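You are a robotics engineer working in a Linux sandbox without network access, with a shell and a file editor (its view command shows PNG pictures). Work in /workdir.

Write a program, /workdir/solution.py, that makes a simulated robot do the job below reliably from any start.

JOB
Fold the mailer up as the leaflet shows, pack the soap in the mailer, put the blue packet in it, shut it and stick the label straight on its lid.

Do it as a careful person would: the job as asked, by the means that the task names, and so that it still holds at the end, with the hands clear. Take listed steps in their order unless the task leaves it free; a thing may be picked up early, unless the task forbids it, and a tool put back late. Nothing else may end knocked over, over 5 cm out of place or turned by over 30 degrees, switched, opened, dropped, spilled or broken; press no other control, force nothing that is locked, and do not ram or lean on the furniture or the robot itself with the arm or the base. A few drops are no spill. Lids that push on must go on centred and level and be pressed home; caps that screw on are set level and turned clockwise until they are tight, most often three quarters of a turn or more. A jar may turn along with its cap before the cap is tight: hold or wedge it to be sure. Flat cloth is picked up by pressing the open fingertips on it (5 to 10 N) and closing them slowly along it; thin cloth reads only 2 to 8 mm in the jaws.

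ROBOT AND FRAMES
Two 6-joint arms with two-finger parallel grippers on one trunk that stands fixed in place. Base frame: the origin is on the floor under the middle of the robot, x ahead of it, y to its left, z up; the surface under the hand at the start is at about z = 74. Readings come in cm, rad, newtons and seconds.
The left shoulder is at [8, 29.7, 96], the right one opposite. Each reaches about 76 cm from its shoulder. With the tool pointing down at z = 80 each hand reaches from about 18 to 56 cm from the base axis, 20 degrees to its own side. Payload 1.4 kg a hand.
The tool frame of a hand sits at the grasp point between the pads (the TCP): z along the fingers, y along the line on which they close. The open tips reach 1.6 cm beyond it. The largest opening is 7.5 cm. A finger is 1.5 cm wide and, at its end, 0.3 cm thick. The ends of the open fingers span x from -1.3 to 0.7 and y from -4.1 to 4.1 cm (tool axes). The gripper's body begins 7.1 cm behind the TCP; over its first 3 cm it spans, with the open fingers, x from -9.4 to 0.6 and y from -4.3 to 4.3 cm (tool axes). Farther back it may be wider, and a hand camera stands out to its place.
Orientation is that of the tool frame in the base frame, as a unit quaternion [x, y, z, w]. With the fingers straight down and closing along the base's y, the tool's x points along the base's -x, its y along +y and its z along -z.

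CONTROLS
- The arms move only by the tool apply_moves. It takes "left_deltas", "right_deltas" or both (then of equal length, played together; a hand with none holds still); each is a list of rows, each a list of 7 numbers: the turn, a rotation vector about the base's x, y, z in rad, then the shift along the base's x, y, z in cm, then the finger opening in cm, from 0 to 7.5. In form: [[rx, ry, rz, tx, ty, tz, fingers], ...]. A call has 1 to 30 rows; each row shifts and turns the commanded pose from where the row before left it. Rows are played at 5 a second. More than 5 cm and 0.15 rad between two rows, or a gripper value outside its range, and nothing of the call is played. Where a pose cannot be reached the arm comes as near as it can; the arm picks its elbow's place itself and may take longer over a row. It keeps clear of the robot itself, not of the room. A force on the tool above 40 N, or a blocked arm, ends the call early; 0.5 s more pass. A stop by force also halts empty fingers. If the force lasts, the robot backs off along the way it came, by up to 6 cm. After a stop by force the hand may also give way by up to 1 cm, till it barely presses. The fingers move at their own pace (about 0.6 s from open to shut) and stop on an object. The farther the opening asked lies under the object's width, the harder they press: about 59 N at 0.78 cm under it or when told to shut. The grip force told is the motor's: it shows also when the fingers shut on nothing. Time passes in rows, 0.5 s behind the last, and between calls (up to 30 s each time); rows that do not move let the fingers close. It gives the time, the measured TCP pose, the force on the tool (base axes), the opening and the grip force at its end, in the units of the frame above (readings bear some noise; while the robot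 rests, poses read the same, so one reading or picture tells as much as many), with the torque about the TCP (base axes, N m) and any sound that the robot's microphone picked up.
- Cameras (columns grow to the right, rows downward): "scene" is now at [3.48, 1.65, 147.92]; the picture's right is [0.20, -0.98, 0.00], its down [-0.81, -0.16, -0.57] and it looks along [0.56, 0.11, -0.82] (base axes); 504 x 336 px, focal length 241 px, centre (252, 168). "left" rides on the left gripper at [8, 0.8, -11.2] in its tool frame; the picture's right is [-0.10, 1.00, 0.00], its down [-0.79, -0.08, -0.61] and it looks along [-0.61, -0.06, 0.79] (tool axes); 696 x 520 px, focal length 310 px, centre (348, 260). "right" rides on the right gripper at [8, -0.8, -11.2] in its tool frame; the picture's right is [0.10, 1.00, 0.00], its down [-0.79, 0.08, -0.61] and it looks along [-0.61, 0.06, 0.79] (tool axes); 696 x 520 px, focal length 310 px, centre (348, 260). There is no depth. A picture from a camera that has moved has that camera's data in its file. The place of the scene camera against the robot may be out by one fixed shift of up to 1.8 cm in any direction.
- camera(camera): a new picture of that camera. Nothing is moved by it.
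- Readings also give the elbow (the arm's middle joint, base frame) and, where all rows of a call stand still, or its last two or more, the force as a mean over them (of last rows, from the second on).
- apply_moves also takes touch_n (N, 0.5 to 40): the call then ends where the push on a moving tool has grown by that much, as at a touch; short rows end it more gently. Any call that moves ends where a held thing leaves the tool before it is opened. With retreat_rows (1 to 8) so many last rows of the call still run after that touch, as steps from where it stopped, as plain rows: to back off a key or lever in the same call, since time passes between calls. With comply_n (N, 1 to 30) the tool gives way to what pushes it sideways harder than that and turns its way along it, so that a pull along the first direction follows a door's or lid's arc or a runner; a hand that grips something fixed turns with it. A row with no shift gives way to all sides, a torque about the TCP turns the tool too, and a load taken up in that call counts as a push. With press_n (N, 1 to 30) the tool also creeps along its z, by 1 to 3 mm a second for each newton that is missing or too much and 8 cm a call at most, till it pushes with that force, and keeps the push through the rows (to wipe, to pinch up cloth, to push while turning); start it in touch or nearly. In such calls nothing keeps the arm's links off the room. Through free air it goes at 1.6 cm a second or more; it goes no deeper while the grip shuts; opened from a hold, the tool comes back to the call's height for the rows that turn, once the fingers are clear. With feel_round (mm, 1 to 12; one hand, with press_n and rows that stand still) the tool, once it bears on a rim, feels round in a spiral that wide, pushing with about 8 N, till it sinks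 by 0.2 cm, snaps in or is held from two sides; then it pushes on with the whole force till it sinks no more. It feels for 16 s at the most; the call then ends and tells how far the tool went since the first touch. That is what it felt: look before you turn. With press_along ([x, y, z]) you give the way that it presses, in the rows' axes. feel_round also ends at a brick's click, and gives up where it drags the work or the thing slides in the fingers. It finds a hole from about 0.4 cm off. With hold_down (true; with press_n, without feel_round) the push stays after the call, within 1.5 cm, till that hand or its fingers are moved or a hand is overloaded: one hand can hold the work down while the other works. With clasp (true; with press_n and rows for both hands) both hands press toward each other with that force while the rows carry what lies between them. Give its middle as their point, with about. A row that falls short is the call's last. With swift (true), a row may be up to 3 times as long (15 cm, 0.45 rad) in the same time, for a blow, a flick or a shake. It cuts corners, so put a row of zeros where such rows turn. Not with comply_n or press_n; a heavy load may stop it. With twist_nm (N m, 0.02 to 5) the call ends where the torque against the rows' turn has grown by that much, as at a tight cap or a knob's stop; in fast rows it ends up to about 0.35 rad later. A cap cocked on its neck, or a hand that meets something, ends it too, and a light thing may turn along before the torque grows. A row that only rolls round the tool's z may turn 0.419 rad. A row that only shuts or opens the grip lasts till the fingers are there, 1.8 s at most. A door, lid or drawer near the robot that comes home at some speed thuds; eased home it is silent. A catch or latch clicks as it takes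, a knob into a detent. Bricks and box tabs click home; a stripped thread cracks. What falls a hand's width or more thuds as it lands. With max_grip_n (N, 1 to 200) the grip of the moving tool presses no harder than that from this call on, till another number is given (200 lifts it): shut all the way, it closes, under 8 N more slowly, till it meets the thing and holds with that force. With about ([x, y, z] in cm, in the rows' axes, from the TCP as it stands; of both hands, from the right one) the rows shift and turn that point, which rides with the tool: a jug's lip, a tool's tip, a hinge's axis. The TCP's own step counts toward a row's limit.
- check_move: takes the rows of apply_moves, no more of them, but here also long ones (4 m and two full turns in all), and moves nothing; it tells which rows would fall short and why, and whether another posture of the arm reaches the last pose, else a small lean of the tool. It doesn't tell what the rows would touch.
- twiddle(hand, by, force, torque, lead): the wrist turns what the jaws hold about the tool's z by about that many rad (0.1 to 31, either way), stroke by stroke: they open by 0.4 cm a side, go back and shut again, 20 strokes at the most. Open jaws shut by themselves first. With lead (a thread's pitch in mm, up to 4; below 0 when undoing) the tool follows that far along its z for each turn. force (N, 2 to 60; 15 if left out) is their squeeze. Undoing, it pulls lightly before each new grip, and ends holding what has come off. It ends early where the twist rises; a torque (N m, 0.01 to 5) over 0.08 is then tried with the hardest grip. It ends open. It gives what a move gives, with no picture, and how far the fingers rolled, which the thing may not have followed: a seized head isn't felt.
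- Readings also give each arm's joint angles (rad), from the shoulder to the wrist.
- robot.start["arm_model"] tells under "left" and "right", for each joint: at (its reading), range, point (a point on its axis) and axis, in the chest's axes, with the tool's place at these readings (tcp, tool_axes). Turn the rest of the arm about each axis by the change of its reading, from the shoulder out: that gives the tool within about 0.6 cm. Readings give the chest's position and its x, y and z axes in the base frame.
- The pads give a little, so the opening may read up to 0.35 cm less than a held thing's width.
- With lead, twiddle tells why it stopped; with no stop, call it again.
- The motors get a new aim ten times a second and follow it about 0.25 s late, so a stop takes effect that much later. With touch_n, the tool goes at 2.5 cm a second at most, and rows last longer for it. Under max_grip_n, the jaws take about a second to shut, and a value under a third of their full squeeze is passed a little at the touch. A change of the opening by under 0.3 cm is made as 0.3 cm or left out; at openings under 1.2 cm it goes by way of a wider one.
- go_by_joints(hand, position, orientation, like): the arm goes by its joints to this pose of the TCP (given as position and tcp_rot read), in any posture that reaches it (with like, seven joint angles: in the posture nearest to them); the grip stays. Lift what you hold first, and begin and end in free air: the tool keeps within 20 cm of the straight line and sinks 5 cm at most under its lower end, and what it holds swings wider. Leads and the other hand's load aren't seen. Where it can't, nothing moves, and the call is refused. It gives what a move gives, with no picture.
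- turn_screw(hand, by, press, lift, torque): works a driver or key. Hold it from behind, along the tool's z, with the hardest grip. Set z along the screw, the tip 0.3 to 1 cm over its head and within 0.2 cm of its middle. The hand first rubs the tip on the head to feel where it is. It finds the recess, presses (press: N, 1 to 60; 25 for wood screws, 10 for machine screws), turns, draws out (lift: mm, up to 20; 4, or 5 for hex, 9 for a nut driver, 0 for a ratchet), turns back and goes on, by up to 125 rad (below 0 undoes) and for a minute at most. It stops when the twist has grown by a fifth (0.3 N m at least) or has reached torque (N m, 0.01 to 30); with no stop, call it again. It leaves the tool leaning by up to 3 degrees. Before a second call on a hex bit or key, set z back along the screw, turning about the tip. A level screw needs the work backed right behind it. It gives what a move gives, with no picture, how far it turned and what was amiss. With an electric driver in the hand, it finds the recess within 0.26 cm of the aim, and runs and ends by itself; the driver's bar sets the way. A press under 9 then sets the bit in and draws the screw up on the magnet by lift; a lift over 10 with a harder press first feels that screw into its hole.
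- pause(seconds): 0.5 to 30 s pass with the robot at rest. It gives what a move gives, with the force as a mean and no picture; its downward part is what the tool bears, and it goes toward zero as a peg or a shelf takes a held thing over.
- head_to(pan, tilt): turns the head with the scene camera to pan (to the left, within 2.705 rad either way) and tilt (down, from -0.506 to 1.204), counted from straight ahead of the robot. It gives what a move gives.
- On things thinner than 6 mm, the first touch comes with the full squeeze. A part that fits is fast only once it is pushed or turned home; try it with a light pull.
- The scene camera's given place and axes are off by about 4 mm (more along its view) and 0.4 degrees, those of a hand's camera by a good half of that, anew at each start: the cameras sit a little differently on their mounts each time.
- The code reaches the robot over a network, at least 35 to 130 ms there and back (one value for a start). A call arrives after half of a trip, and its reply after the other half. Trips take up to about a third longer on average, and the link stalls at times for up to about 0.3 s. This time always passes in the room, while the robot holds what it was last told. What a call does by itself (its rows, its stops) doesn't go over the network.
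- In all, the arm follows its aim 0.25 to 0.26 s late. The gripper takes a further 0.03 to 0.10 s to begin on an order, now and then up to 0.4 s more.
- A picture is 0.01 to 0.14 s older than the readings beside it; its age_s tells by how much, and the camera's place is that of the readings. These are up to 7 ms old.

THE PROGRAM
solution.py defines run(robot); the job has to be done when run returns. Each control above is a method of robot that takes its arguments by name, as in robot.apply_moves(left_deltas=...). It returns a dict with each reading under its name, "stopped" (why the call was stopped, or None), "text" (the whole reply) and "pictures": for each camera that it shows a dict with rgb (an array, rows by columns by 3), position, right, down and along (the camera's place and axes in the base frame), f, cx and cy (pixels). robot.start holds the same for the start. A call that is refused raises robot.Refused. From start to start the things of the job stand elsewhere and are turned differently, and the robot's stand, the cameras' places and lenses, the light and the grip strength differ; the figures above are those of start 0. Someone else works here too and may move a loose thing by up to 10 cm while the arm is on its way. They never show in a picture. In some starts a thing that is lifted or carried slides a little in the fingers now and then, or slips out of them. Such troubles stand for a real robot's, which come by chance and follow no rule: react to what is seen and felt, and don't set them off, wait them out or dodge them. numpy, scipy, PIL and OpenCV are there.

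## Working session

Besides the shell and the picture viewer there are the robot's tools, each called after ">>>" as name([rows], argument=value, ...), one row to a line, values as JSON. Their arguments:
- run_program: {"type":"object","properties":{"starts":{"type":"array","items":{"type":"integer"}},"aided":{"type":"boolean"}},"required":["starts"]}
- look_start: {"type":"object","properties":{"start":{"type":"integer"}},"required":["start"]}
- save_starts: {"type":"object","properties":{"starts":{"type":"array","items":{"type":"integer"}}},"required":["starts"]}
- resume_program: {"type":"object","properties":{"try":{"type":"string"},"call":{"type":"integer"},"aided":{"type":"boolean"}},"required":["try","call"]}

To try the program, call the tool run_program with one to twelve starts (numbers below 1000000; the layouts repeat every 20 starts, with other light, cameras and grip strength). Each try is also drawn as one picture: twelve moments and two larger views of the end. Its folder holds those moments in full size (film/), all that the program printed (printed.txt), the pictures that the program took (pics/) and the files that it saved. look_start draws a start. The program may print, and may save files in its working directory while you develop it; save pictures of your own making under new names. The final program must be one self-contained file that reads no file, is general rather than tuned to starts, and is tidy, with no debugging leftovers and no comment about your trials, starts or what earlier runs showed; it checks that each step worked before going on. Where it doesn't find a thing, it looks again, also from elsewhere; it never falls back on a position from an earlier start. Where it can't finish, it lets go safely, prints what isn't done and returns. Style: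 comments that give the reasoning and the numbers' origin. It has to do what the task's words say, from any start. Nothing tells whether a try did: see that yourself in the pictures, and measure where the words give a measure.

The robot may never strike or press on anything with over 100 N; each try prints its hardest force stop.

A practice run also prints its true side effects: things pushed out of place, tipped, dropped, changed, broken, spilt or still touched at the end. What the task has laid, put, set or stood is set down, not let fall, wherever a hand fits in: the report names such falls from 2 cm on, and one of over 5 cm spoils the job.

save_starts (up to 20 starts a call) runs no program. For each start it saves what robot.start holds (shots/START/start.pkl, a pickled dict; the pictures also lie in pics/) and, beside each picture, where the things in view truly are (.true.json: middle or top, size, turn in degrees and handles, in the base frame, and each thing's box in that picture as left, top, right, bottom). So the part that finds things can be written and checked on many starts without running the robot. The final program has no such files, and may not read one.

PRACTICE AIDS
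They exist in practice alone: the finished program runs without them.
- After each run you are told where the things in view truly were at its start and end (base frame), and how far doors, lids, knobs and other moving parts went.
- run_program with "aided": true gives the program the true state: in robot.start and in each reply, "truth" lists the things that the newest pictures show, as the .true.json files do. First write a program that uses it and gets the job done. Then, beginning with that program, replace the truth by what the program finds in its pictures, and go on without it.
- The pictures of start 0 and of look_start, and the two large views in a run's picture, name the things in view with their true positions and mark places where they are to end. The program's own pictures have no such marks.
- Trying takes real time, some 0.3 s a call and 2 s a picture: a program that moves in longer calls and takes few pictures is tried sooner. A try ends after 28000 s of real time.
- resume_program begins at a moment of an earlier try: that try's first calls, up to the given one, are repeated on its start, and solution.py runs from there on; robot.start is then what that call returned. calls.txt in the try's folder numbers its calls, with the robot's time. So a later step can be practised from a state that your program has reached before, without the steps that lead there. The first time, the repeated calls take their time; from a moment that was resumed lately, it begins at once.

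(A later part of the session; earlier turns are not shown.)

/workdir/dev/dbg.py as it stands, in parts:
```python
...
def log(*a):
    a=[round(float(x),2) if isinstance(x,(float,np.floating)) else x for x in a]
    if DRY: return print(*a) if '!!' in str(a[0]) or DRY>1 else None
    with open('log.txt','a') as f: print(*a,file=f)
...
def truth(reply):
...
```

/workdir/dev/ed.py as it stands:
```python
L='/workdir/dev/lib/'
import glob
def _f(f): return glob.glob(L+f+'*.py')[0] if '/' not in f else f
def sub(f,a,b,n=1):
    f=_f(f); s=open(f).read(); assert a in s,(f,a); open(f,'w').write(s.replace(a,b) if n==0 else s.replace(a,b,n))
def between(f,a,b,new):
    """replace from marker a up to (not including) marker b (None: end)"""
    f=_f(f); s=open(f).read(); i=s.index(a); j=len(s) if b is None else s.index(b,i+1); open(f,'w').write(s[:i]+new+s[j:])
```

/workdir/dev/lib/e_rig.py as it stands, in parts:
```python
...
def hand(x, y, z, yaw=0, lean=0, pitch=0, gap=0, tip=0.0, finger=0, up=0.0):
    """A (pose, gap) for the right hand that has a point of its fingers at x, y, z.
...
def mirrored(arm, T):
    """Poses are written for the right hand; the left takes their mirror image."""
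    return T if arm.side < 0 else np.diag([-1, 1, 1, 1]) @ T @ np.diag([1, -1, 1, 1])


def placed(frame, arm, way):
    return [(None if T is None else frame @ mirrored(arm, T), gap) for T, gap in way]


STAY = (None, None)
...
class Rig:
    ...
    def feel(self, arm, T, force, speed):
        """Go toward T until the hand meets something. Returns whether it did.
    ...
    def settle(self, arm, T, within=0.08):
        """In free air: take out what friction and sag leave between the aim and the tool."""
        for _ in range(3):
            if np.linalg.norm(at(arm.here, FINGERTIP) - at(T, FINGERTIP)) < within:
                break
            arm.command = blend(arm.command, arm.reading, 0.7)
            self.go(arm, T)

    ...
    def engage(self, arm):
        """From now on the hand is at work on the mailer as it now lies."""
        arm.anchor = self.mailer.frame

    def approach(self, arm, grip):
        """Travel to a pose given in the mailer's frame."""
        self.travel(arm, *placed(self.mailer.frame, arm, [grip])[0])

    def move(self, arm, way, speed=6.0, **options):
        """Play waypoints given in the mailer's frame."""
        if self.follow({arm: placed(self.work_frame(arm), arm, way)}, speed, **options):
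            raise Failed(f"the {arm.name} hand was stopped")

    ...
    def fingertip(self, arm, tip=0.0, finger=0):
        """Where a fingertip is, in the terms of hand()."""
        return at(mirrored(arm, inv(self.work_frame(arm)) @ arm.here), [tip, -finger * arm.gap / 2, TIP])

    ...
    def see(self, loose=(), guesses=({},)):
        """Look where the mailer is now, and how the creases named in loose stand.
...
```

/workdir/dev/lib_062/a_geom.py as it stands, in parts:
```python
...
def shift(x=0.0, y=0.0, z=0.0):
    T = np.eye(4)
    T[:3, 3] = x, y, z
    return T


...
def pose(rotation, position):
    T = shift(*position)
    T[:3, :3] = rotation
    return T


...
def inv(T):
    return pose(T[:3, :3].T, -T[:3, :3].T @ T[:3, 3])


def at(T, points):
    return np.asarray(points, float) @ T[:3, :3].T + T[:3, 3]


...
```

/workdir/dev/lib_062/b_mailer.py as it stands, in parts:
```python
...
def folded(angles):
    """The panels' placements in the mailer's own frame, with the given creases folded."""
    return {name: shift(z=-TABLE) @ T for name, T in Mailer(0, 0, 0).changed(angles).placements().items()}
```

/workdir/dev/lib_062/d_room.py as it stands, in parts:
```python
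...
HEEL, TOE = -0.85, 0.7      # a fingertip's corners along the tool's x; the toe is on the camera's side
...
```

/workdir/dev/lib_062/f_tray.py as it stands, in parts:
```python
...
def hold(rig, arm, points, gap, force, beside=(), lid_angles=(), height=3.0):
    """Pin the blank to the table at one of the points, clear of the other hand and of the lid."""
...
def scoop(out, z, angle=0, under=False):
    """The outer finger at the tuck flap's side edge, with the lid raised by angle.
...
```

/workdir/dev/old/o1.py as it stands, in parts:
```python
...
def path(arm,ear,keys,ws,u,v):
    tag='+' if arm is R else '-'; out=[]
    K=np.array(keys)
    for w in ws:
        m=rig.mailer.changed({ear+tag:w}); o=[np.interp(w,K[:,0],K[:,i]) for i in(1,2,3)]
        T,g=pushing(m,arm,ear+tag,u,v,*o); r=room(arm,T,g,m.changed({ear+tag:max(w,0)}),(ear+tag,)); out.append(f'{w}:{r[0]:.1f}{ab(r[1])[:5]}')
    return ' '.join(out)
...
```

```bash
cd /workdir; cat > dev/x2.py <<'EOF'
def xlift(rig):
    left,right=rig.arms
    rig.see(); 
    rig.approach(left, scoop(0.7, 3)); rig.engage(left)
    hold(rig, right, [(3, 0.5), (5, 0)], 7, 30,[scoop(0, 0), scoop(0, 0, 34)] + [scoop(0, 0, angle, True) for angle in (30, 50, 70)], [65])
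    global rep
    rep=lambda *a:None
    for name,comp,lean,pitch,heights,speed in XV:
        rig.see(); rig.engage(left)
        corner=HEEL if pitch<=0 else TOE
        def sc(out,z): return hand(7.72+out, 22.9, z, 4, lean, pitch, 5, corner, 1)
        def st():
            t=truth(rig.reply); P=folded({k:t.get(k,0) for k in('back','lid','tuck')})['tuck']; tip=rig.fingertip(left,corner,1)-[0,0,z]
            a=mirrored(left,inv(left.anchor)@left.here)[:3,2]; F=at(pose(left.anchor[:3,:3].T,(0,0,0)),left.force)
            return f"[edge {at(P,[7,22.9,0])[2]:.2f} tip {tip[0]-7.72:.2f},{tip[1]-22.9:.1f},{tip[2]:.2f} lean {np.degrees(-a[0]):.0f},{np.degrees(a[1]):.0f} F{F[0]:.0f},{F[2]:.0f}]"
        rig.move(left, [sc(0.7, 0.6)]); rig.settle(left, placed(left.anchor, left, [sc(0.7, 0.6)])[0][0])
        rig.feel(left, shift(z=-1.3) @ left.aim, 4, 0.7); z = rig.fingertip(left, corner, 1)[2]; o=[st()]
        rig.move(left, [sc(0.7, z), sc(0.05, z)],1.5); o+=[st()]
        rig.move(left, [sc(-comp, z)], 1.5); o+=[st()]
        for h in heights:
            rig.move(left,[sc(-comp,z+h)],speed); o+=[st()]
        log('X',name,f'z={z:.2f}',*o)
        rig.move(left,[sc(1.5,z+h),sc(1.5,1)],5)
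STEPS=STEPS[:2]+(('x',xlift),)
EOF
dev/rs 62:70:2b "$(cat dev/x2.py)" "XV=[('fine',2.1,14,0,(.2,.4,.6,.8,1.1),1.5)]"
```

```text
062_start70 122
```

>>> resume_program(try="062_start70", call=122, aided=true)

```text
start 70: the program ran to its end; ended at 277 s after 19 calls; force stops 0; side effects: pk box is still touched; picture: runs/063_start70/film.png
truly, at the start (base frame, cm): mailer middle [27.3, -8.6, 74.1], turned -91.0 degrees; soap middle [46.9, 10.6, 74.9], turned 84.0 degrees; mailer inside top [27.7, -8.6, 74.3], turned -91.0 degrees; blue packet middle [37.5, 18.0, 74.8], turned -68.0 degrees; label middle [44.8, -46.1, 81.5], turned -84.0 degrees; mailer left wall top middle [27.6, 6.4, 74.1], turned to -0.0 degrees (shut 90.0, open 0.0); mailer left outer wall middle [27.5, 3.4, 74.1], turned to -0.0 degrees (shut 90.0, open 0.0); mailer left inner wall middle [27.7, 9.3, 74.1], turned to 0.0 degrees (shut 90.0, open 0.0); mailer left front ear middle [19.9, 2.8, 74.1], turned to -0.0 degrees (shut 90.0, open 0.0); mailer right back ear middle [34.7, -19.9, 74.1], turned to 0.0 degrees (shut 90.0, open 0.0); mailer right inner wall middle [26.9, -26.4, 74.1], turned to 0.0 degrees (shut 90.0, open 0.0); mailer right wall top middle [26.9, -23.5, 74.1], turned to 0.0 degrees (shut 90.0, open 0.0); mailer left back ear middle [35.2, 2.5, 74.1], turned to 0.0 degrees (shut 90.0, open 0.0); mailer right outer wall middle [27.0, -20.5, 74.1], turned to -0.0 degrees (shut 90.0, open 0.0); mailer right lid wing middle [42.6, -19.0, 74.1], turned to 0.0 degrees (shut 90.0, open 0.0); mailer front wall middle [19.5, -8.4, 74.1], turned to -0.0 degrees (shut 90.0, open 0.0)
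truly, at the end (base frame, cm): mailer middle [32.9, 4.6, 74.1], turned -66.0 degrees; soap middle [27.1, 32.5, 74.9], turned 91.0 degrees; mailer inside top [33.3, 4.7, 74.3], turned -66.0 degrees; blue packet middle [25.2, 42.7, 74.8], turned 46.0 degrees; label middle [44.8, -46.1, 81.5], turned -84.0 degrees; mailer right outer wall middle [37.8, -6.4, 74.2], turned to 0.0 degrees (shut 90.0, open 0.0); mailer tuck flap middle [53.6, 13.9, 74.2], turned to 0.2 degrees (shut 90.0, open 0.0); mailer left lid wing middle [42.9, 20.1, 74.2], turned to 0.0 degrees (shut 90.0, open 0.0); mailer back wall middle [40.1, 7.8, 74.2], turned to 0.3 degrees (shut 90.0, open 0.0); mailer front wall middle [25.8, 1.4, 74.2], turned to 0.0 degrees (shut 90.0, open 0.0); mailer lid middle [47.0, 10.9, 74.2], turned to -0.5 degrees (shut 90.0, open 0.0); mailer right back ear middle [44.5, -2.5, 74.2], turned to 0.0 degrees (shut 90.0, open 0.0); mailer right wall top middle [39.1, -9.1, 74.2], turned to -0.1 degrees (shut 90.0, open 0.0); mailer right front ear middle [30.5, -8.8, 74.2], turned to 0.0 degrees (shut 90.0, open 0.0); mailer right inner wall middle [40.2, -11.8, 74.2], turned to 0.1 degrees (shut 90.0, open 0.0); mailer left back ear middle [35.3, 17.9, 74.2], turned to 0.0 degrees (shut 90.0, open 0.0)
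truly, parts that move: mailer left wall top turns from 90 (shut) to 0 (open) degrees: -0 at the start, -0 to -0 on the way, -0 at the end; mailer left outer wall turns from 90 (shut) to 0 (open) degrees: -0 at the start, -0 to -0 on the way, 0 at the end; mailer left inner wall turns from 90 (shut) to 0 (open) degrees: 0 at the start, 0 to 0 on the way, -0 at the end; mailer left front ear turns from 90 (shut) to 0 (open) degrees: -0 at the start, -0 to -0 on the way, 0 at the end; mailer right back ear turns from 90 (shut) to 0 (open) degrees: 0 at the start, 0 to 0 on the way, 0 at the end; mailer right inner wall turns from 90 (shut) to 0 (open) degrees: 0 at the start, 0 to 0.1 on the way, 0.1 at the end; mailer right wall top turns from 90 (shut) to 0 (open) degrees: 0 at the start, -0.1 to 0 on the way, -0.1 at the end; mailer left back ear turns from 90 (shut) to 0 (open) degrees: 0 at the start, 0 to 0 on the way, 0 at the end
```

```bash
cd /workdir; grep -E '^X|!!' runs/063*/log.txt | sed 's/\] /]\n   /g'
```

```text
X fine z=-0.13 [edge -0.01 tip 0.76,-0.0,0.00 lean 14,-1 F-0,1]
   [edge -0.01 tip 0.01,0.1,0.12 lean 14,-0 F1,0]
   [edge -0.01 tip -2.01,0.0,0.07 lean 14,-1 F-2,-0]
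   [edge -0.01 tip -2.04,-0.0,0.15 lean 14,-1 F-1,0]
   [edge -0.01 tip -2.07,-0.0,0.30 lean 14,-1 F0,0]
   [edge -0.01 tip -2.08,-0.0,0.49 lean 14,-1 F1,-0]
   [edge -0.01 tip -2.04,-0.0,0.63 lean 14,-1 F0,-0]
   [edge -0.01 tip -2.11,0.0,0.98 lean 14,-1 F1,0]
```

```bash
cd /workdir; python3 - <<'EOF'
import sys; sys.path.insert(0,'/workdir/dev')
from ed import *
f='/workdir/dev/x2.py'
if 'z-.35' not in open(f).read():
    sub(f,"[sc(0.7, z), sc(0.05, z)],1.5)","[sc(0.7, z-.35),STAY],1.5)")
    sub(f,"[sc(-comp, z)], 1.5)","[sc(-comp, z-.35)], 1.5)")
EOF
dev/rs 62:70:2b "$(cat dev/x2.py)" "XV=[('fine',2.1,12,0,(-.15,.05,.25,.45,.7,1.1,2),.5)]"
```

```text
062_start70 122
```

>>> resume_program(try="062_start70", call=122, aided=true)

```text
start 70: the program ran to its end; ended at 284 s after 22 calls; force stops 0; side effects: pk box is still touched; picture: runs/064_start70/film.png
truly, at the start (base frame, cm): mailer middle [27.3, -8.6, 74.1], turned -91.0 degrees; soap middle [46.9, 10.6, 74.9], turned 84.0 degrees; mailer inside top [27.7, -8.6, 74.3], turned -91.0 degrees; blue packet middle [37.5, 18.0, 74.8], turned -68.0 degrees; label middle [44.8, -46.1, 81.5], turned -84.0 degrees; mailer left wall top middle [27.6, 6.4, 74.1], turned to -0.0 degrees (shut 90.0, open 0.0); mailer left outer wall middle [27.5, 3.4, 74.1], turned to -0.0 degrees (shut 90.0, open 0.0); mailer left inner wall middle [27.7, 9.3, 74.1], turned to 0.0 degrees (shut 90.0, open 0.0); mailer left front ear middle [19.9, 2.8, 74.1], turned to -0.0 degrees (shut 90.0, open 0.0); mailer right back ear middle [34.7, -19.9, 74.1], turned to 0.0 degrees (shut 90.0, open 0.0); mailer right inner wall middle [26.9, -26.4, 74.1], turned to 0.0 degrees (shut 90.0, open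 0.0); mailer right wall top middle [26.9, -23.5, 74.1], turned to 0.0 degrees (shut 90.0, open 0.0); mailer left back ear middle [35.2, 2.5, 74.1], turned to 0.0 degrees (shut 90.0, open 0.0); mailer right outer wall middle [27.0, -20.5, 74.1], turned to -0.0 degrees (shut 90.0, open 0.0); mailer right lid wing middle [42.6, -19.0, 74.1], turned to 0.0 degrees (shut 90.0, open 0.0); mailer front wall middle [19.5, -8.4, 74.1], turned to -0.0 degrees (shut 90.0, open 0.0)
truly, at the end (base frame, cm): mailer middle [33.1, 4.6, 74.1], turned -67.0 degrees; soap middle [27.1, 32.5, 74.9], turned 91.0 degrees; mailer inside top [33.5, 4.8, 74.3], turned -67.0 degrees; blue packet middle [25.2, 42.7, 74.8], turned 46.0 degrees; label middle [44.8, -46.1, 81.5], turned -84.0 degrees; mailer right outer wall middle [37.8, -6.4, 74.2], turned to 0.0 degrees (shut 90.0, open 0.0); mailer tuck flap middle [54.0, 13.4, 74.2], turned to 0.1 degrees (shut 90.0, open 0.0); mailer left lid wing middle [43.5, 20.0, 74.2], turned to 0.0 degrees (shut 90.0, open 0.0); mailer front wall middle [25.9, 1.6, 74.2], turned to 0.0 degrees (shut 90.0, open 0.0); mailer back wall middle [40.3, 7.7, 74.1], turned to -0.0 degrees (shut 90.0, open 0.0); mailer lid middle [47.3, 10.6, 74.2], turned to 0.1 degrees (shut 90.0, open 0.0); mailer right front ear middle [30.4, -8.7, 74.2], turned to 0.0 degrees (shut 90.0, open 0.0); mailer right back ear middle [44.5, -2.7, 74.2], turned to 0.0 degrees (shut 90.0, open 0.0); mailer right wall top middle [38.9, -9.2, 74.2], turned to -0.1 degrees (shut 90.0, open 0.0); mailer right inner wall middle [40.0, -11.9, 74.2], turned to 0.1 degrees (shut 90.0, open 0.0); mailer left back ear middle [35.8, 17.9, 74.2], turned to 0.0 degrees (shut 90.0, open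 0.0)
truly, parts that move: mailer left wall top turns from 90 (shut) to 0 (open) degrees: -0 at the start, -0 to -0 on the way, -0 at the end; mailer left outer wall turns from 90 (shut) to 0 (open) degrees: -0 at the start, -0 to 0.1 on the way, 0 at the end; mailer left inner wall turns from 90 (shut) to 0 (open) degrees: 0 at the start, 0 to 0 on the way, -0 at the end; mailer left front ear turns from 90 (shut) to 0 (open) degrees: -0 at the start, -0 to -0 on the way, 0 at the end; mailer right back ear turns from 90 (shut) to 0 (open) degrees: 0 at the start, 0 to 0 on the way, 0 at the end; mailer right inner wall turns from 90 (shut) to 0 (open) degrees: 0 at the start, 0 to 0.1 on the way, 0.1 at the end; mailer right wall top turns from 90 (shut) to 0 (open) degrees: 0 at the start, -0.1 to 0 on the way, -0.1 at the end; mailer left back ear turns from 90 (shut) to 0 (open) degrees: 0 at the start, 0 to 0 on the way, 0 at the end
```

```bash
cd /workdir; grep -E '^X|!!' runs/$(ls runs | tail -1)/log.txt | sed 's/\] /]\n   /g'
```

```text
X fine z=-0.34 [edge -0.01 tip 0.77,0.0,0.00 lean 12,-1 F1,2]
   [edge -0.01 tip 0.73,-0.0,-0.11 lean 12,-1 F-0,7]
   [edge -0.01 tip 0.35,-0.2,-0.09 lean 7,-1 F-9,8]
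   [edge -0.01 tip 0.33,-0.2,-0.08 lean 7,-1 F-9,6]
   [edge 0.01 tip 0.28,-0.1,-0.03 lean 7,-1 F-6,4]
   [edge 0.01 tip 0.27,-0.1,-0.01 lean 7,-1 F-6,3]
   [edge 0.03 tip 0.16,-0.0,0.06 lean 7,-1 F-6,-0]
   [edge 0.20 tip 0.00,0.1,0.24 lean 7,-0 F-4,-0]
   [edge 0.44 tip -0.09,0.2,0.55 lean 7,-0 F-6,-1]
   [edge 1.46 tip -0.16,0.2,1.55 lean 8,-0 F-4,0]
```

```bash
cd /workdir && ls dev dev/lib && wc -l dev/lib/*.py && cat dev/mk.sh && cat dev/x2.py
```

```text
dev:
cal1.pkl
dbg.py
dbg_054.py
dry
dry.py
ed.py
kin.py
lay.py
lg
lib
lib_054
lib_057
lib_058
lib_060
lib_062
mk.sh
o.py
off.py
old
resee.py
rs
sheet.py
sm
t1.py
t2.py
t3.py
t4.py
t5.py
t6.py
vv.py
vw.py
x1.py
x2.py
x_054.py

dev/lib:
a_geom.py
b_mailer.py
c_vision.py
d_room.py
d_things.py
e_rig.py
f_tray.py
g_pack.py
h_main.py
   220 dev/lib/a_geom.py
    94 dev/lib/b_mailer.py
   273 dev/lib/c_vision.py
    80 dev/lib/d_room.py
   105 dev/lib/d_things.py
   479 dev/lib/e_rig.py
   568 dev/lib/f_tray.py
   378 dev/lib/g_pack.py
   182 dev/lib/h_main.py
  2379 total
#!/bin/bash
# mk.sh ["python lines appended"]
cd /workdir; cat dev/lib/*.py dev/dbg.py > solution.py; for l in "$@"; do echo "$l" >> solution.py; done; python3 -c "import solution"
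def xlift(rig):
    left,right=rig.arms
    rig.see(); 
    rig.approach(left, scoop(0.7, 3)); rig.engage(left)
    hold(rig, right, [(3, 0.5), (5, 0)], 7, 30,[scoop(0, 0), scoop(0, 0, 34)] + [scoop(0, 0, angle, True) for angle in (30, 50, 70)], [65])
    global rep
    rep=lambda *a:None
    for name,comp,lean,pitch,heights,speed in XV:
        rig.see(); rig.engage(left)
        corner=HEEL if pitch<=0 else TOE
        def sc(out,z): return hand(7.72+out, 22.9, z, 4, lean, pitch, 5, corner, 1)
        def st():
            t=truth(rig.reply); P=folded({k:t.get(k,0) for k in('back','lid','tuck')})['tuck']; tip=rig.fingertip(left,corner,1)-[0,0,z]
            a=mirrored(left,inv(left.anchor)@left.here)[:3,2]; F=at(pose(left.anchor[:3,:3].T,(0,0,0)),left.force)
            return f"[edge {at(P,[7,22.9,0])[2]:.2f} tip {tip[0]-7.72:.2f},{tip[1]-22.9:.1f},{tip[2]:.2f} lean {np.degrees(-a[0]):.0f},{np.degrees(a[1]):.0f} F{F[0]:.0f},{F[2]:.0f}]"
        rig.move(left, [sc(0.7, 0.6)]); rig.settle(left, placed(left.anchor, left, [sc(0.7, 0.6)])[0][0])
        rig.feel(left, shift(z=-1.3) @ left.aim, 4, 0.7); z = rig.fingertip(left, corner, 1)[2]; o=[st()]
        rig.move(left, [sc(0.7, z-.35),STAY],1.5); o+=[st()]
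        rig.move(left, [sc(-comp, z-.35)], 1.5); o+=[st()]
        for h in heights:
            rig.move(left,[sc(-comp,z+h)],speed); o+=[st()]
        log('X',name,f'z={z:.2f}',*o)
        rig.move(left,[sc(1.5,z+h),sc(1.5,1)],5)
STEPS=STEPS[:2]+(('x',xlift),)
```

```bash
cd /workdir && cat dev/lib/f_tray.py
```

```text
# --------------------------------------------------------------------------- folding the tray
# A crease springs back to about 0.6 of the angle at which it has been held for some seconds. So
# each flap is folded to about 140 degrees, and then stands nearly square.

MIDDLE = np.array([0.0, 3.84, 0.0])     # of the smallest circle round the flat blank
WALLS = ("front", "back")


def arc(x, crease, radius, angle, toward=1):
    """A point of a wall that is folded by angle about its crease at y = crease."""
    a = np.radians(angle)
    return x, crease + toward * radius * np.cos(a), CARD / 2 + radius * np.sin(a)


def keyed(key, table):
    """Interpolate the columns of a table whose first column is the key."""
    keys, *columns = np.array(table, float).T
    return [np.interp(key, keys, column) for column in columns]


def pressing(frame, points, gap=0.0):
    """(cost, pose) options for pressing on card at these points.

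    Pitched by 12 degrees, the hand has its wrist over the fingertips and does not give way.
    """
    tilts = [(0, 12), (0, 19), (0, 6), (0, 26)] + ([] if gap else [(7, 12), (-7, 12)])
    return [(0.04 * np.hypot(lean, pitch - 12) + 0.15 * k, frame @ hand(x, y, CARD, yaw, lean, pitch, gap, TOE)[0])
            for k, (x, y) in enumerate(points) for yaw in range(-180, 180, 15) for lean, pitch in tilts]


def hold(rig, arm, points, gap, force, beside=(), lid_angles=(), height=3.0):
    """Pin the blank to the table at one of the points, clear of the other hand and of the lid."""
    options = [(cost, [(T, gap)]) for cost, T in pressing(rig.mailer.frame, points, gap)]
    states = [rig.mailer.changed(dict(back=angle, rock=0)) for angle in lid_angles]
    (T, _), = rig.choose(arm, options, states, placed(rig.mailer.frame, rig.other(arm), beside))
    rig.travel(arm, shift(z=height) @ T, gap)
    rig.go(arm, shift(z=0.3) @ T, speed=6)
    rig.press(arm, force)
    rig.expect(dict(rock=0))


def blank_way(rig, goal):
    """Rows of (x, y, yaw) of the blank's middle that take it to goal past the feeder and the clutter."""
    start, end = (np.r_[at(F, MIDDLE)[:2], yaw_of(F)] for F in (rig.mailer.frame, goal))
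    edge = at(inv(rig.mailer.frame), rig.mailer.balls()[:, :3])
    fixed = [block for name, block in rig.blocks.items() if name not in GOODS]
    ways = []
    for spin in np.array([0, 360, -360]) + wrap(end[2] - start[2]):
        last = np.r_[end[:2], start[2] + spin]
        ways.append([start, last])
        for x in range(-8, 9, 4):           # or by way of a place with room to turn
            for y in range(-12, 17, 4):
                pivot = end[:2] + [x, y]
                ways.append([start, np.r_[pivot, start[2]], np.r_[pivot, last[2]], last])
    best = (np.inf, None)
    for way in ways:
        legs = np.linalg.norm(np.diff(way, axis=0) * [1, 1, 0.2], axis=1)
        if legs.sum() < best[0]:
            rows = np.vstack([np.linspace(a, b, int(leg / 1.5) + 2)[1:] for a, b, leg in zip(way, way[1:], legs)])
            points = np.vstack([at(blank_frame(row), edge) for row in rows])
            room = min(block.gaps(as_balls(points)).min() for block in fixed)
            cost = legs.sum() + 20 * max(1.5 - room, 0)
            if cost < best[0]:
                best = (cost, np.vstack([start, rows]))
    return best[1]


def blank_frame(row):
    return on_table(*row) @ shift(*-MIDDLE)


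def slide_blank(rig):
    """Slide and turn the flat blank, under a fingertip of each hand, to where the folding begins."""
    goal = rig.sites["lift"]
    for _ in range(15):
        off = inv(goal) @ rig.mailer.frame
        if np.linalg.norm(at(off, MIDDLE) - MIDDLE) < 1.5 and abs(yaw_of(off)) < 5:
            return
        rows = blank_way(rig, goal)
        rows = rows[:max(np.count_nonzero(np.abs(rows[:, 2] - rows[0, 2]) < 55), 2)]
        while not drag(rig, rows):
            if len(rows) == 2:
                raise Failed("the blank is out of reach")
            rows = rows[:2 * len(rows) // 3]
    raise Failed("the blank does not follow the hands")


# A pressed panel rubs on the table at its corners, so only the small ones follow a fingertip round a turn.
SMALL_PANELS = np.array([(end * x, y, 0) for end in (1, -1)
                         for x, y in ((11, -7.5), (12, 0), (17.5, 0), (11, 7.5), (10, 16))])


def leading(way):
    """Aim ahead of each waypoint by what the soft wrist trails as it drags: up to 2.4 cm."""
    steps = np.diff([at(T, FINGERTIP) for T, _ in way], axis=0)
    lags = np.interp(np.cumsum(np.linalg.norm(steps, axis=1)), [0, 0.6, 4.3], [0, 1.2, 2.4])
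    return [moved(shift(*lag * unit(step)), grip) for grip, step, lag in zip(way[1:], steps, lags)]


def drag(rig, rows):
    """One stroke along these rows, if the hands can make it."""
    frames = [blank_frame(rows[k]) for k in np.unique(np.linspace(0, len(rows) - 1, 7).round().astype(int))]
    mailers = [rig.mailer.moved(frame) for frame in frames]
    midway = blend(frames[0], frames[-1], 0.5)
    ways, points = {}, SMALL_PANELS
    for arm in rig.arms:
        handy = 38, rows[:, 1].mean() + 13 * arm.side, TABLE
        nearest = points[np.argsort(np.linalg.norm(at(midway, points) - handy, axis=1))[:3], :2]
        options = [(cost, [(shift(z=0.3) @ frame @ T, 0) for frame in frames]) for cost, T in pressing(np.eye(4), nearest)]
        try:
            ways[arm] = rig.choose(arm, [(cost, way[:1] + leading(way)) for cost, way in options],
                                   mailers, ways.get(rig.left, ()))
        except Failed:
            return False
        points = points[np.linalg.norm(at(frames[0], points) - ways[arm][0][0][:3, 3], axis=1) > 18]
    for arm in rig.arms:
        rig.travel(arm, shift(z=2.7) @ ways[arm][0][0], 0)
        rig.engage(arm)
    if alike(rig.see().frame, frames[0], 1, 3):         # else it has been moved meanwhile
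        rig.follow({arm: way[:1] for arm, way in ways.items()})
        rig.follow({arm: [STAY] * 5 + way[1:] + [STAY] for arm, way in ways.items()}, 4,
                   press_n=5, press_along=[0, 0, -1])
        rig.follow({arm: [(shift(z=3) @ arm.here, 0)] for arm in rig.arms})
        rig.see(guesses=[mailer.state for mailer in mailers[::-3]])
    for arm in rig.arms:
        arm.command, arm.anchor = arm.reading.copy(), None
    return True


def scoop(out, z, angle=0, under=False):
    """The outer finger at the tuck flap's side edge, with the lid raised by angle.

    Upright, its pad lifts the edge by friction; leaning, it is a wedge that slips under the edge.
    """
    edge = shift(*arc(7.72, WALL_Y, 17.75, angle)) @ shift(z=-CARD / 2)
    if under:
        return moved(edge, hand(out + 1, 0, z + 1.09, 0, 42, 12 + 0.4 * angle, 5, TOE, 1, 1.5))
    return moved(edge, hand(out, 0, z, 4, 14, max(-angle / 2, -10), 5, HEEL, 1))


BENT = 19       # a lid bent up this far can rock the front edge high enough for a finger to pass under


def lift_lid(rig):
    """Nothing of the flat blank can be gripped: first bend its whole lid up off the table."""
    left, right = rig.arms
    if rig.mailer["back"] > BENT:
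        return
    slide_blank(rig)
    rig.approach(left, scoop(0.7, 3))
    rig.engage(left)
    hold(rig, right, [(3, 0.5), (5, 0)], 7, 30,
         [scoop(0, 0), scoop(0, 0, 34)] + [scoop(0, 0, angle, True) for angle in (30, 50, 70)], [65])
    rig.see()
    rig.engage(left)
    # The fingertip has to skim the table, so feel where that is.
    rig.move(left, [scoop(0.7, 0.6)])
    rig.settle(left, placed(left.anchor, left, [scoop(0.7, 0.6)])[0][0])
    rig.feel(left, shift(z=-1.3) @ left.aim, 4, 0.7)
    z = rig.fingertip(left, HEEL, 1)[2]
    # Aiming 2.1 cm into the edge presses it with about 6 N. Past 14 degrees the crease takes a
    # set, and the edge then stays about 1 cm over the table.
    rig.move(left, [scoop(out, z) for out in (0.7, 0.05, -2.1)], 1.5)
    rig.move(left, [scoop(-2.1, z, angle) for angle in (10, 20, 34)], 4)
    rig.move(left, [scoop(-2.1, z, 25), scoop(0, z, 20), scoop(1.5, z, 20)], 5)
    rig.move(left, [scoop(1.5, z + 1, 0, True), scoop(1, z + 0.15, 0, True)]
             + [scoop(-1.3, z + 0.15, angle, True) for angle in range(0, 71, 10)] + [STAY] * 4)
    rig.move(left, [scoop(-1.3, z + 0.15, angle, True) for angle in (58, 46, 34, 22)]
             + [scoop(1.5, z, 22, True), scoop(3, z, 28, True)])
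    left.anchor = None
    rig.see(["back"], [dict(back=24), dict(back=3)])
    rig.lift_off(right, 6)
    if rig.mailer["back"] <= BENT:
        raise Failed("the lid did not come up")


def under_front(rock, depth, gap, out, lean):
    """The lower finger reaching under the front wall's edge, with the blank rocked back."""
    grip = hand(*arc(4.5, WALL_Y, 15.55, rock, -1), 90, lean + min(rock - 24, 0), 35, gap, 0, -1, depth / 0.82)
    return moved(shift(0.7 * depth, -out), grip)


def front_grip(angle, gap=0, radius=2.6, x=5.0, pitch=30):
    """The fingers astride the front wall, which is folded by angle."""
    return hand(*arc(x, -WALL_Y, radius, angle, -1), 90, angle - 90, pitch, gap)


def see_walls(rig):
    """Look at the blank, which lies on its floor or has rocked back onto its bent lid."""
    return rig.see([*WALLS, "rock"], [dict(front=front, rock=rock) for front in (rig.mailer["front"], 30)
                                      for rock in (0, rig.mailer["back"])])


def fold_front(rig):
    """Pressing the bent lid flat rocks the front wall off the table; pinch it and fold it over."""
    left, right = rig.arms
    if see_walls(rig)["front"] > 60:
        return
    lift_lid(rig)
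    bend = rig.mailer["back"]
    rig.approach(right, under_front(bend, -2, 4, 1.2, -10))
    rig.engage(right)
    (T, _), = rig.choose(left, [(cost, [(T, 0)]) for cost, T in pressing(rig.mailer.frame, [(-4, 17)])],
                         [rig.mailer.changed(dict(back=0, rock=0))], [(right.here, 4)])
    rig.travel(left, shift(*(8 * UP - rig.mailer.frame[:3, 1])) @ T, 0)
    rig.go(left, shift(z=0.3) @ T, speed=6)
    rig.engage(left)
    rig.expect(dict(rock=bend))
    rock = rig.see(["back", "rock"])["rock"]
    rig.engage(right)
    rig.move(right, [under_front(rock, 0.8, 4, 1.2, -10), under_front(rock, 2.7, 3.8, 0.2, -20)])
    rig.lift_off(left, 9)
    rig.approach(left, hand(22, 12, 12, 0, 20, 15))
    rig.pinch(right, 25, "front wall")

    def grip(angle, radius, gap=0):
        return front_grip(angle, gap, radius, 4.5, 35)

    right.anchor = right.anchor @ shift(y=1.5)
    rig.move(right, [grip(70, 4.2), grip(90, 4.2)])
    rig.mailer = rig.mailer.moved(right.anchor).changed(dict(front=86, rock=0))
    rig.carry(right, grip(90, 4.2), rig.sites["walls"])
    # With the crease set down on the table, the floor lies against it and the wall folds.
    rig.feel(right, shift(z=-2.7) @ right.aim, 5, 1.5)
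    radius = rig.fingertip(right)[2] - CARD / 2
    rig.move(right, [grip(angle, radius) for angle in (102, 110, 122, 130, 138, 146)])
    rig.wait(10)
    rig.move(right, [grip(angle, radius) for angle in (130, 110, 88)])
    rig.move(right, [(None, 6.5), STAY])        # wide, for the lid's weight rocks the blank back again
    rig.move(right, [grip(92, 11, 6.5)])
    right.anchor = None
    if see_walls(rig)["front"] <= 60:
        raise Failed("the front wall did not stay up")


def behind_lid(angle, x=5.5):
    """The shut fingers under the lid and back wall, which are folded as one by angle."""
    radius, lean, pitch = (np.interp(angle, *keys) for keys in (
        ([100, 130], [15.6, 11]), ([30, 130], [48, 8]), ([30, 80], [15, 0])))
    return hand(*arc(x, WALL_Y, radius, angle), 0, lean, pitch, 0, TOE)


BESIDE_LID = [hand(x, 22, z, 0, 48, 15, 0, TOE) for x, z in ((11, 4), (9.5, 2), (5.5, 2))]


def fold_back(rig):
    left, right = rig.arms
    if see_walls(rig)["back"] > 72:
        return
    rig.approach(left, BESIDE_LID[0])
    rig.engage(left)
    hold(rig, right, [(17.5, 0), (18.5, -2)], 2.5, 25, [behind_lid(angle) for angle in (60, 90, 120, 148)],
         range(60, 141, 10), 3 + 0.12 * rig.mailer["rock"])
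    rig.see(WALLS)
    rig.engage(left)
    rig.move(left, BESIDE_LID + [behind_lid(angle) for angle in range(28, 149, 10)], 8)
    rig.wait(10)
    rig.move(left, [behind_lid(angle) for angle in range(140, 55, -10)], 8)
    left.anchor = None
    rig.see(WALLS, [dict(back=82), dict(back=55), {}])
    rig.lift_off(right)
    if rig.mailer["back"] < 72:
        raise Failed("the back wall did not stay up")


def take_front(rig, arm):
    for _ in range(2):
        frame = rig.see(loose_creases(rig)).frame
        above, astride = rig.choose(arm, [          # near the trunk, the hand has to lean away from it
            (0.08 * lean, placed(frame @ shift(y=-0.5 - 0.07 * lean), arm,
                                 [front_grip(90 + lean, 5, radius) for radius in (7.5, 2.6)])) for lean in (0, 6, 12)])
        rig.travel(arm, *above)
    rig.engage(arm)
    rig.go(arm, *astride, speed=6)
    rig.pinch(arm, 25, "front wall")


def hold_front(rig, arm, angle, site):
    """Take the mailer to a site by its front wall, and hold it down there."""
    if arm.anchor is None:
        take_front(rig, arm)
    rig.move(arm, [front_grip(angle)])
    rig.carry(arm, front_grip(angle), site)
    rig.move(arm, [moved(shift(z=-0.3), front_grip(angle))])
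    rig.expect(dict(front=angle))


def leave_front(rig, arm, angle):
    rig.move(arm, [front_grip(angle), front_grip(angle, 3)])
    rig.move(arm, [front_grip(angle, 3, 8)])
    arm.anchor = None


def loose_creases(rig):
    """The creases that stand wherever they have sprung back to. A locked side holds the walls square."""
    return () if rig.mailer["inner+"] > 89 else WALLS


def pushing(panel, angles, point, attitude):
    """The shut fingers against a panel's outer face, their tip over a point of the flat blank."""
    P = folded(angles)[panel]
    T = hand(*at(P, [*point, 0]), *attitude)[0]
    balls = HAND_BALLS[HAND_BALLS[:, 4] != 0]
    p = at(inv(P) @ T, balls[:, :3])
    normals, offsets = PANEL_SIDES[panel]
    over = (p[:, :2] @ normals.T - offsets).max(1) < 0.5 * balls[:, 3]
    return shift(*-P[:3, 2] * np.max((p[:, 2] + balls[:, 3])[over], initial=0)) @ T, 0


# For each flap: where to push it, from which side the hand comes, and rows of (flap's angle, yaw,
# lean, pitch) that keep the hand clear of the lid and of the other hand. The ears are pushed low:
# higher up, the push would tip their wall and not fold them.
PUSHES = {
    "back ear+": ((13.0, 6.5), (3, 0, 2.5), [(-15, 10, 42, 0), (0, 10, 42, 0), (50, 3, 34, 29), (95, -4, 33, 32),
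                                            (142, -4, 29, 39)]),
    "front ear+": ((13.0, -6.6), (3, 0, 2.5), [(-15, 34, 33, 21), (0, 34, 33, 21), (50, 33, 18, 21),
                                              (95, 35, 10, 40), (142, 70, 10, 40)]),
    "wing+": ((11.6, 15.5), (3, 0, 1), [(-18, 95, 8, 42), (0, 95, 8, 42), (50, 95, -5, 42), (95, 95, -36, 42),
                                       (142, 85, -55, 42)]),
    "tuck": ((3, 24.1), (1, 0, 2.5), [(-10, 90, -35, 30), (36, 90, -35, 30), (80, 90, -12, 30),
                                      (142, 90, -30, 30)]),
}


def flap_way(flap, angles):
    """The fingers' way to a flap and round with it, with the other creases at these angles."""
    point, side, attitudes = PUSHES[flap]
    creases = {name: angles.get(name, 0) for name in (*WALLS, "lid")}
    way = [pushing(flap, {**creases, flap: angle}, point, keyed(angle, attitudes))
           for angle in (attitudes[0][0], *range(0, 150, 18))]
    return [moved(shift(*side), way[0])] + way


def fold_flap(rig, arm, flap, loose):
    """Fold an ear, a wing or the tuck flap, at this hand's end, while the other hand holds on."""
    name = flap.replace("+", arm.end)
    if rig.mailer[name] > 65:
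        return
    rig.approach(arm, flap_way(flap, rig.mailer.state)[0])
    way = flap_way(flap, rig.see(loose).state)
    rig.engage(arm)
    rig.move(arm, way[:3], 7)
    if "ear" in flap:
        rig.move(arm, way[3:], 7)
    elif not rig.push(arm, placed(arm.anchor, arm, way[3:])):       # a long crease holds the wrist back
        raise Failed(f"the {flap.strip('+')} does not give")
    rig.wait(6)
    rig.move(arm, way[:4:-1] + [moved(shift(*1.3 * np.array(PUSHES[flap][1])), way[5])], 8)
    arm.anchor = None
    # A front ear has only card behind it, however it stands; the side wall's click will vouch for it.
    angles = (84,) if "front" in flap else (84, 30, 0)
    if rig.see(loose, [{name: angle} for angle in angles])[name] < 65:
        raise Failed(f"the {flap.strip('+')} did not stay folded")


def fold_ears(rig, arm):
    """Fold in the two ears at this hand's end, while the other hand holds the front wall."""
    holder = rig.other(arm)
    hold_front(rig, holder, 84, rig.sites["ears" + arm.end])
    for ear in ("back ear+", "front ear+"):
        fold_flap(rig, arm, ear, ["back"])
    if arm is rig.left:         # else the holder stays for the side wall
        leave_front(rig, holder, 84)


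def lid_grip(pitch, gap=0, out=0, back=90):
    """The fingers round the upright lid, coming from the side across the flat wing."""
    return moved(shift(y=WALL_Y) @ rx(back - 90), hand(6.3 + out, 0, 9.3 + 0.5 * out, 90, 0, pitch, gap))


STEEP, LEVEL = 55, 72       # pitches of that grip: steep, it holds better but pinches the tuck flap too


def take_lid(rig, pitch):
    """Pinch the lid with the left hand, stand it upright and hold the mailer down by it."""
    left = rig.left
    for _ in range(2):
        back = rig.see(loose_creases(rig))["back"]
        rig.approach(left, lid_grip(pitch, 4, 7, back))
    rig.engage(left)
    rig.move(left, [lid_grip(pitch, 4, 0, back)], 8)
    rig.pinch(left, 40, "lid")
    rig.move(left, [lid_grip(pitch), moved(shift(z=-0.5), lid_grip(pitch))], 4)
    rig.expect(dict(back=90, lid=0))


def leave_lid(rig, pitch):
    rig.move(rig.left, [lid_grip(pitch), STAY, (None, 4), STAY, lid_grip(pitch, 4, 8)], 8)
    rig.left.anchor = None


# --------------------------------------------------------------------------- the double side walls
# A side has three creases: under its outer wall, under its narrow rim and under its inner wall.

LOCKED = (90, 81, 99)
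SPRUNG = [(0, 0, 0), (25, 0, 0), (52, 0, 0), (52, 35, 10), (52, 55, 20), (52, 52, 64)]  # let go at any stage
HALF_ROLLED = (92, 60, 20)
TIPPED = 14                 # how far the mailer is tipped to get a finger under a flat side
# Rows of (sum of the three angles, the hand's lean, pitch and gap, how far out on the blank the
# inner fingertip is, and how far under the card). At first the side's edge rests on that finger's
# back; later its tip pushes, and the hand opens so that the other comes down behind the outer wall.
ROLLING = [(0, 65, 3, 0, 17.9, 2.8), (60, 28, 9, 1, 18.2, 1.2), (90, 15, 13, 4.3, 18.5, 0.5),
           (110, 13, 15, 6.5, 18.7, 0.25), (150, 8, 18, 6.5, 19.1, 0.25), (200, 8, 22, 6.5, 19.1, 0.25),
           (245, 0, 24, 4.5, 19.1, 0.25)]


def side_creases(angles, end="+"):
    return {name + end: angle for name, angle in zip(("side", "rim", "inner"), angles)}


def under_side(angles, clear=0.0):
    """The inner finger under a side's far end."""
    lean, pitch, gap, out, under = keyed(sum(angles), ROLLING)
    return hand(*at(folded(side_creases(angles))["inner+"], [out, -2, -under - clear]), 0, lean, pitch, gap, 0, -1)


def tilt(angle, pivot):
    """Raises the +x end by angle about the line x = pivot."""
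    return shift(x=pivot) @ ry(-angle) @ shift(x=-pivot)


def side_entry(angles, pivot):
    """The fingers' way in under the tipped mailer's side, low enough to pass however it sags."""
    low = moved(tilt(TIPPED, pivot), under_side(angles, 2.8))
    return drawn_back(low, 5.5), low


def round_side(angle, gap):
    """The fingers round a side that has been rolled but is not locked, its outer wall at angle."""
    return moved(tilt(angle - 92, SIDE_X), hand(7.3, -2, 4, 0, 8, 22, gap))


def side_grip(gap, z=2.3):
    """The fingers astride a side's double wall."""
    return hand(9.0, -1.6, z, 0, 0, 24, gap)


def see_side(rig, arm, *likely):
    """The angles of the side at this hand's end."""
    mailer = rig.see(loose_creases(rig), [side_creases(angles, arm.end) for angles in (*likely, *SPRUNG, LOCKED)])
    return np.array([mailer[name] for name in side_creases(LOCKED, arm.end)])


def roll(rig, arm, angles, *stages):
    """Lead the side's far end on from these angles through the stages. Returns the last angles."""
    for stage in np.maximum(angles, stages):
        rig.move(arm, [under_side(between) for between in np.linspace(angles, stage, 7)[1:]])
        angles = stage
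    return angles


def raise_side(rig, arm, angles, holding, pivot):
    """Stand a side's outer wall up and begin to roll the rest over. Returns its angles.

    The other hand tips the mailer about x = pivot, so that this one can get under the side.
    holding(k) is its grip, from k = 0 (tipped) to 1 (down again).
    """
    holder = rig.other(arm)
    rolled = sum(angles) > 150      # a finger under its end would then push the outer wall outward
    entry = (drawn_back(round_side(angles[0], 7), 5), round_side(angles[0], 7)) if rolled else side_entry(angles, pivot)
    rig.approach(arm, entry[0])
    rig.see(loose_creases(rig))
    rig.engage(arm)
    if rolled:
        rig.move(holder, [holding(1)], 5)
        rig.move(arm, [*entry] + [round_side(angle, 4.8) for angle in np.linspace(angles[0], 92, 5)])
        return np.r_[92, angles[1:]]

    def together(k):
        return (moved(tilt(TIPPED * (1 - k), pivot), under_side(np.maximum(angles, (10 + 50 * k, 0, 0)))),
                moved(tilt(-TIPPED * (1 - k), -pivot), holding(k)))

    under, held = zip(*map(together, np.linspace(0, 1, 5)))
    rig.move(holder, held[:1], 5)
    rig.move(arm, [*entry, under[0]])
    rig.follow({arm: placed(arm.anchor, arm, under[1:]), holder: placed(holder.anchor, holder, held[1:])}, 6)
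    if holder.gap < CARD / 2:
        raise Failed("the mailer slipped out of the fingers")
    angles = roll(rig, arm, np.maximum(angles, (60, 0, 0)), (92, 15, 12), HALF_ROLLED)
    if see_side(rig, arm, angles)[0] < 70:
        raise Failed("a side wall did not come up")
    return angles


def lock_side(rig, arm, angles):
    """Roll the inner wall down, and squeeze the double wall until its tab clicks into the floor's slot.

    A hard squeeze drags the tab across the floor, but tilts the rim; under a light one the rim can
    settle, and a push down seats the tab.
    """
    heard = rig.clicks
    rig.engage(arm)
    roll(rig, arm, angles, (92, 92, 30), (92, 92, 65))
    for _ in range(4):
        for gap, z in ((3, 1.9), (2.2, 1.8), (1.2, 2.2)):
            if gap < arm.gap_command:
                rig.move(arm, [side_grip(gap, z), STAY], 3, max_grip_n=45)
        rig.move(arm, [side_grip(0)] + [STAY] * 8, 4, max_grip_n=7)
        if arm.gap < 2 * CARD:
            raise Failed("a side wall got away")
        for z in (1.8, 1.3, 0.8):
            if rig.clicks == heard:
                rig.move(arm, [side_grip(0, z), STAY], 2)
        rig.move(arm, [(None, 1.6)])
        rig.move(arm, [side_grip(1.6)], 4)
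        if rig.clicks > heard:
            return
    # Let it spring open between the fingers, or it would cling to them.
    rig.move(arm, [round_side(92, 4.8), round_side(52, 4.8), round_side(52, 7), drawn_back(round_side(52, 7), 5)])
    rig.expect(side_creases(SPRUNG[-1], arm.end))
    raise Failed("a side wall did not click into the floor")


def expect_locked(rig, arm):
    rig.expect(dict.fromkeys((*WALLS, "front ear" + arm.end, "back ear" + arm.end), 90))
    rig.expect(side_creases(LOCKED, arm.end))


def first_side(rig):
    left, right = rig.arms
    angles = see_side(rig, right)
    if tuple(angles) != LOCKED:
        hold_front(rig, left, 84, rig.sites["side+"])
        # Lifted, the mailer hangs from its front wall at 78 degrees. Set down, that wall is pressed
        # down and square; its ear then rubs on the outer wall and keeps it so.
        angles = raise_side(rig, right, angles,
                            lambda k: moved(tilt(1.5 * k, 20), front_grip(78 if k == 0 else 84 + 7 * k)), -20)
        rig.expect({"front": 90, **side_creases(angles)})
        leave_front(rig, left, 90)
        take_lid(rig, STEEP)        # while the back wall leans, its ear's corner stands in the rim's way
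        lock_side(rig, right, angles)
        rig.pinch(right, 15, "side wall")
        leave_lid(rig, STEEP)
    expect_locked(rig, right)


def hold_side(rig):
    """Have the right hand pinch the locked right side, by which it can carry the mailer."""
    right = rig.right
    if right.anchor is None:
        rig.approach(right, side_grip(4, 9))
        rig.see()
        rig.engage(right)
        rig.move(right, [side_grip(4, 9), side_grip(4)])
        rig.pinch(right, 15, "side wall")


def second_side(rig):
    left, right = rig.arms
    rig.approach(left, hand(22, -2, 16, 0, 25, 10))
    angles = see_side(rig, left)
    hold_side(rig)
    if tuple(angles) != LOCKED:
        rig.carry(right, side_grip(0), rig.sites["side-"])
        lock_side(rig, left, raise_side(rig, left, angles, lambda k: side_grip(0, 2.3 - 0.3 * k), -9.5))
        leave_side(rig, left)
    expect_locked(rig, left)
    rig.carry(right, side_grip(0), rig.sites["pack"])
    leave_side(rig, right)


def leave_side(rig, arm):
    rig.move(arm, [(None, 4)])
    rig.move(arm, [side_grip(4, 9)])
    arm.anchor = None
    rig.rest(arm)
```

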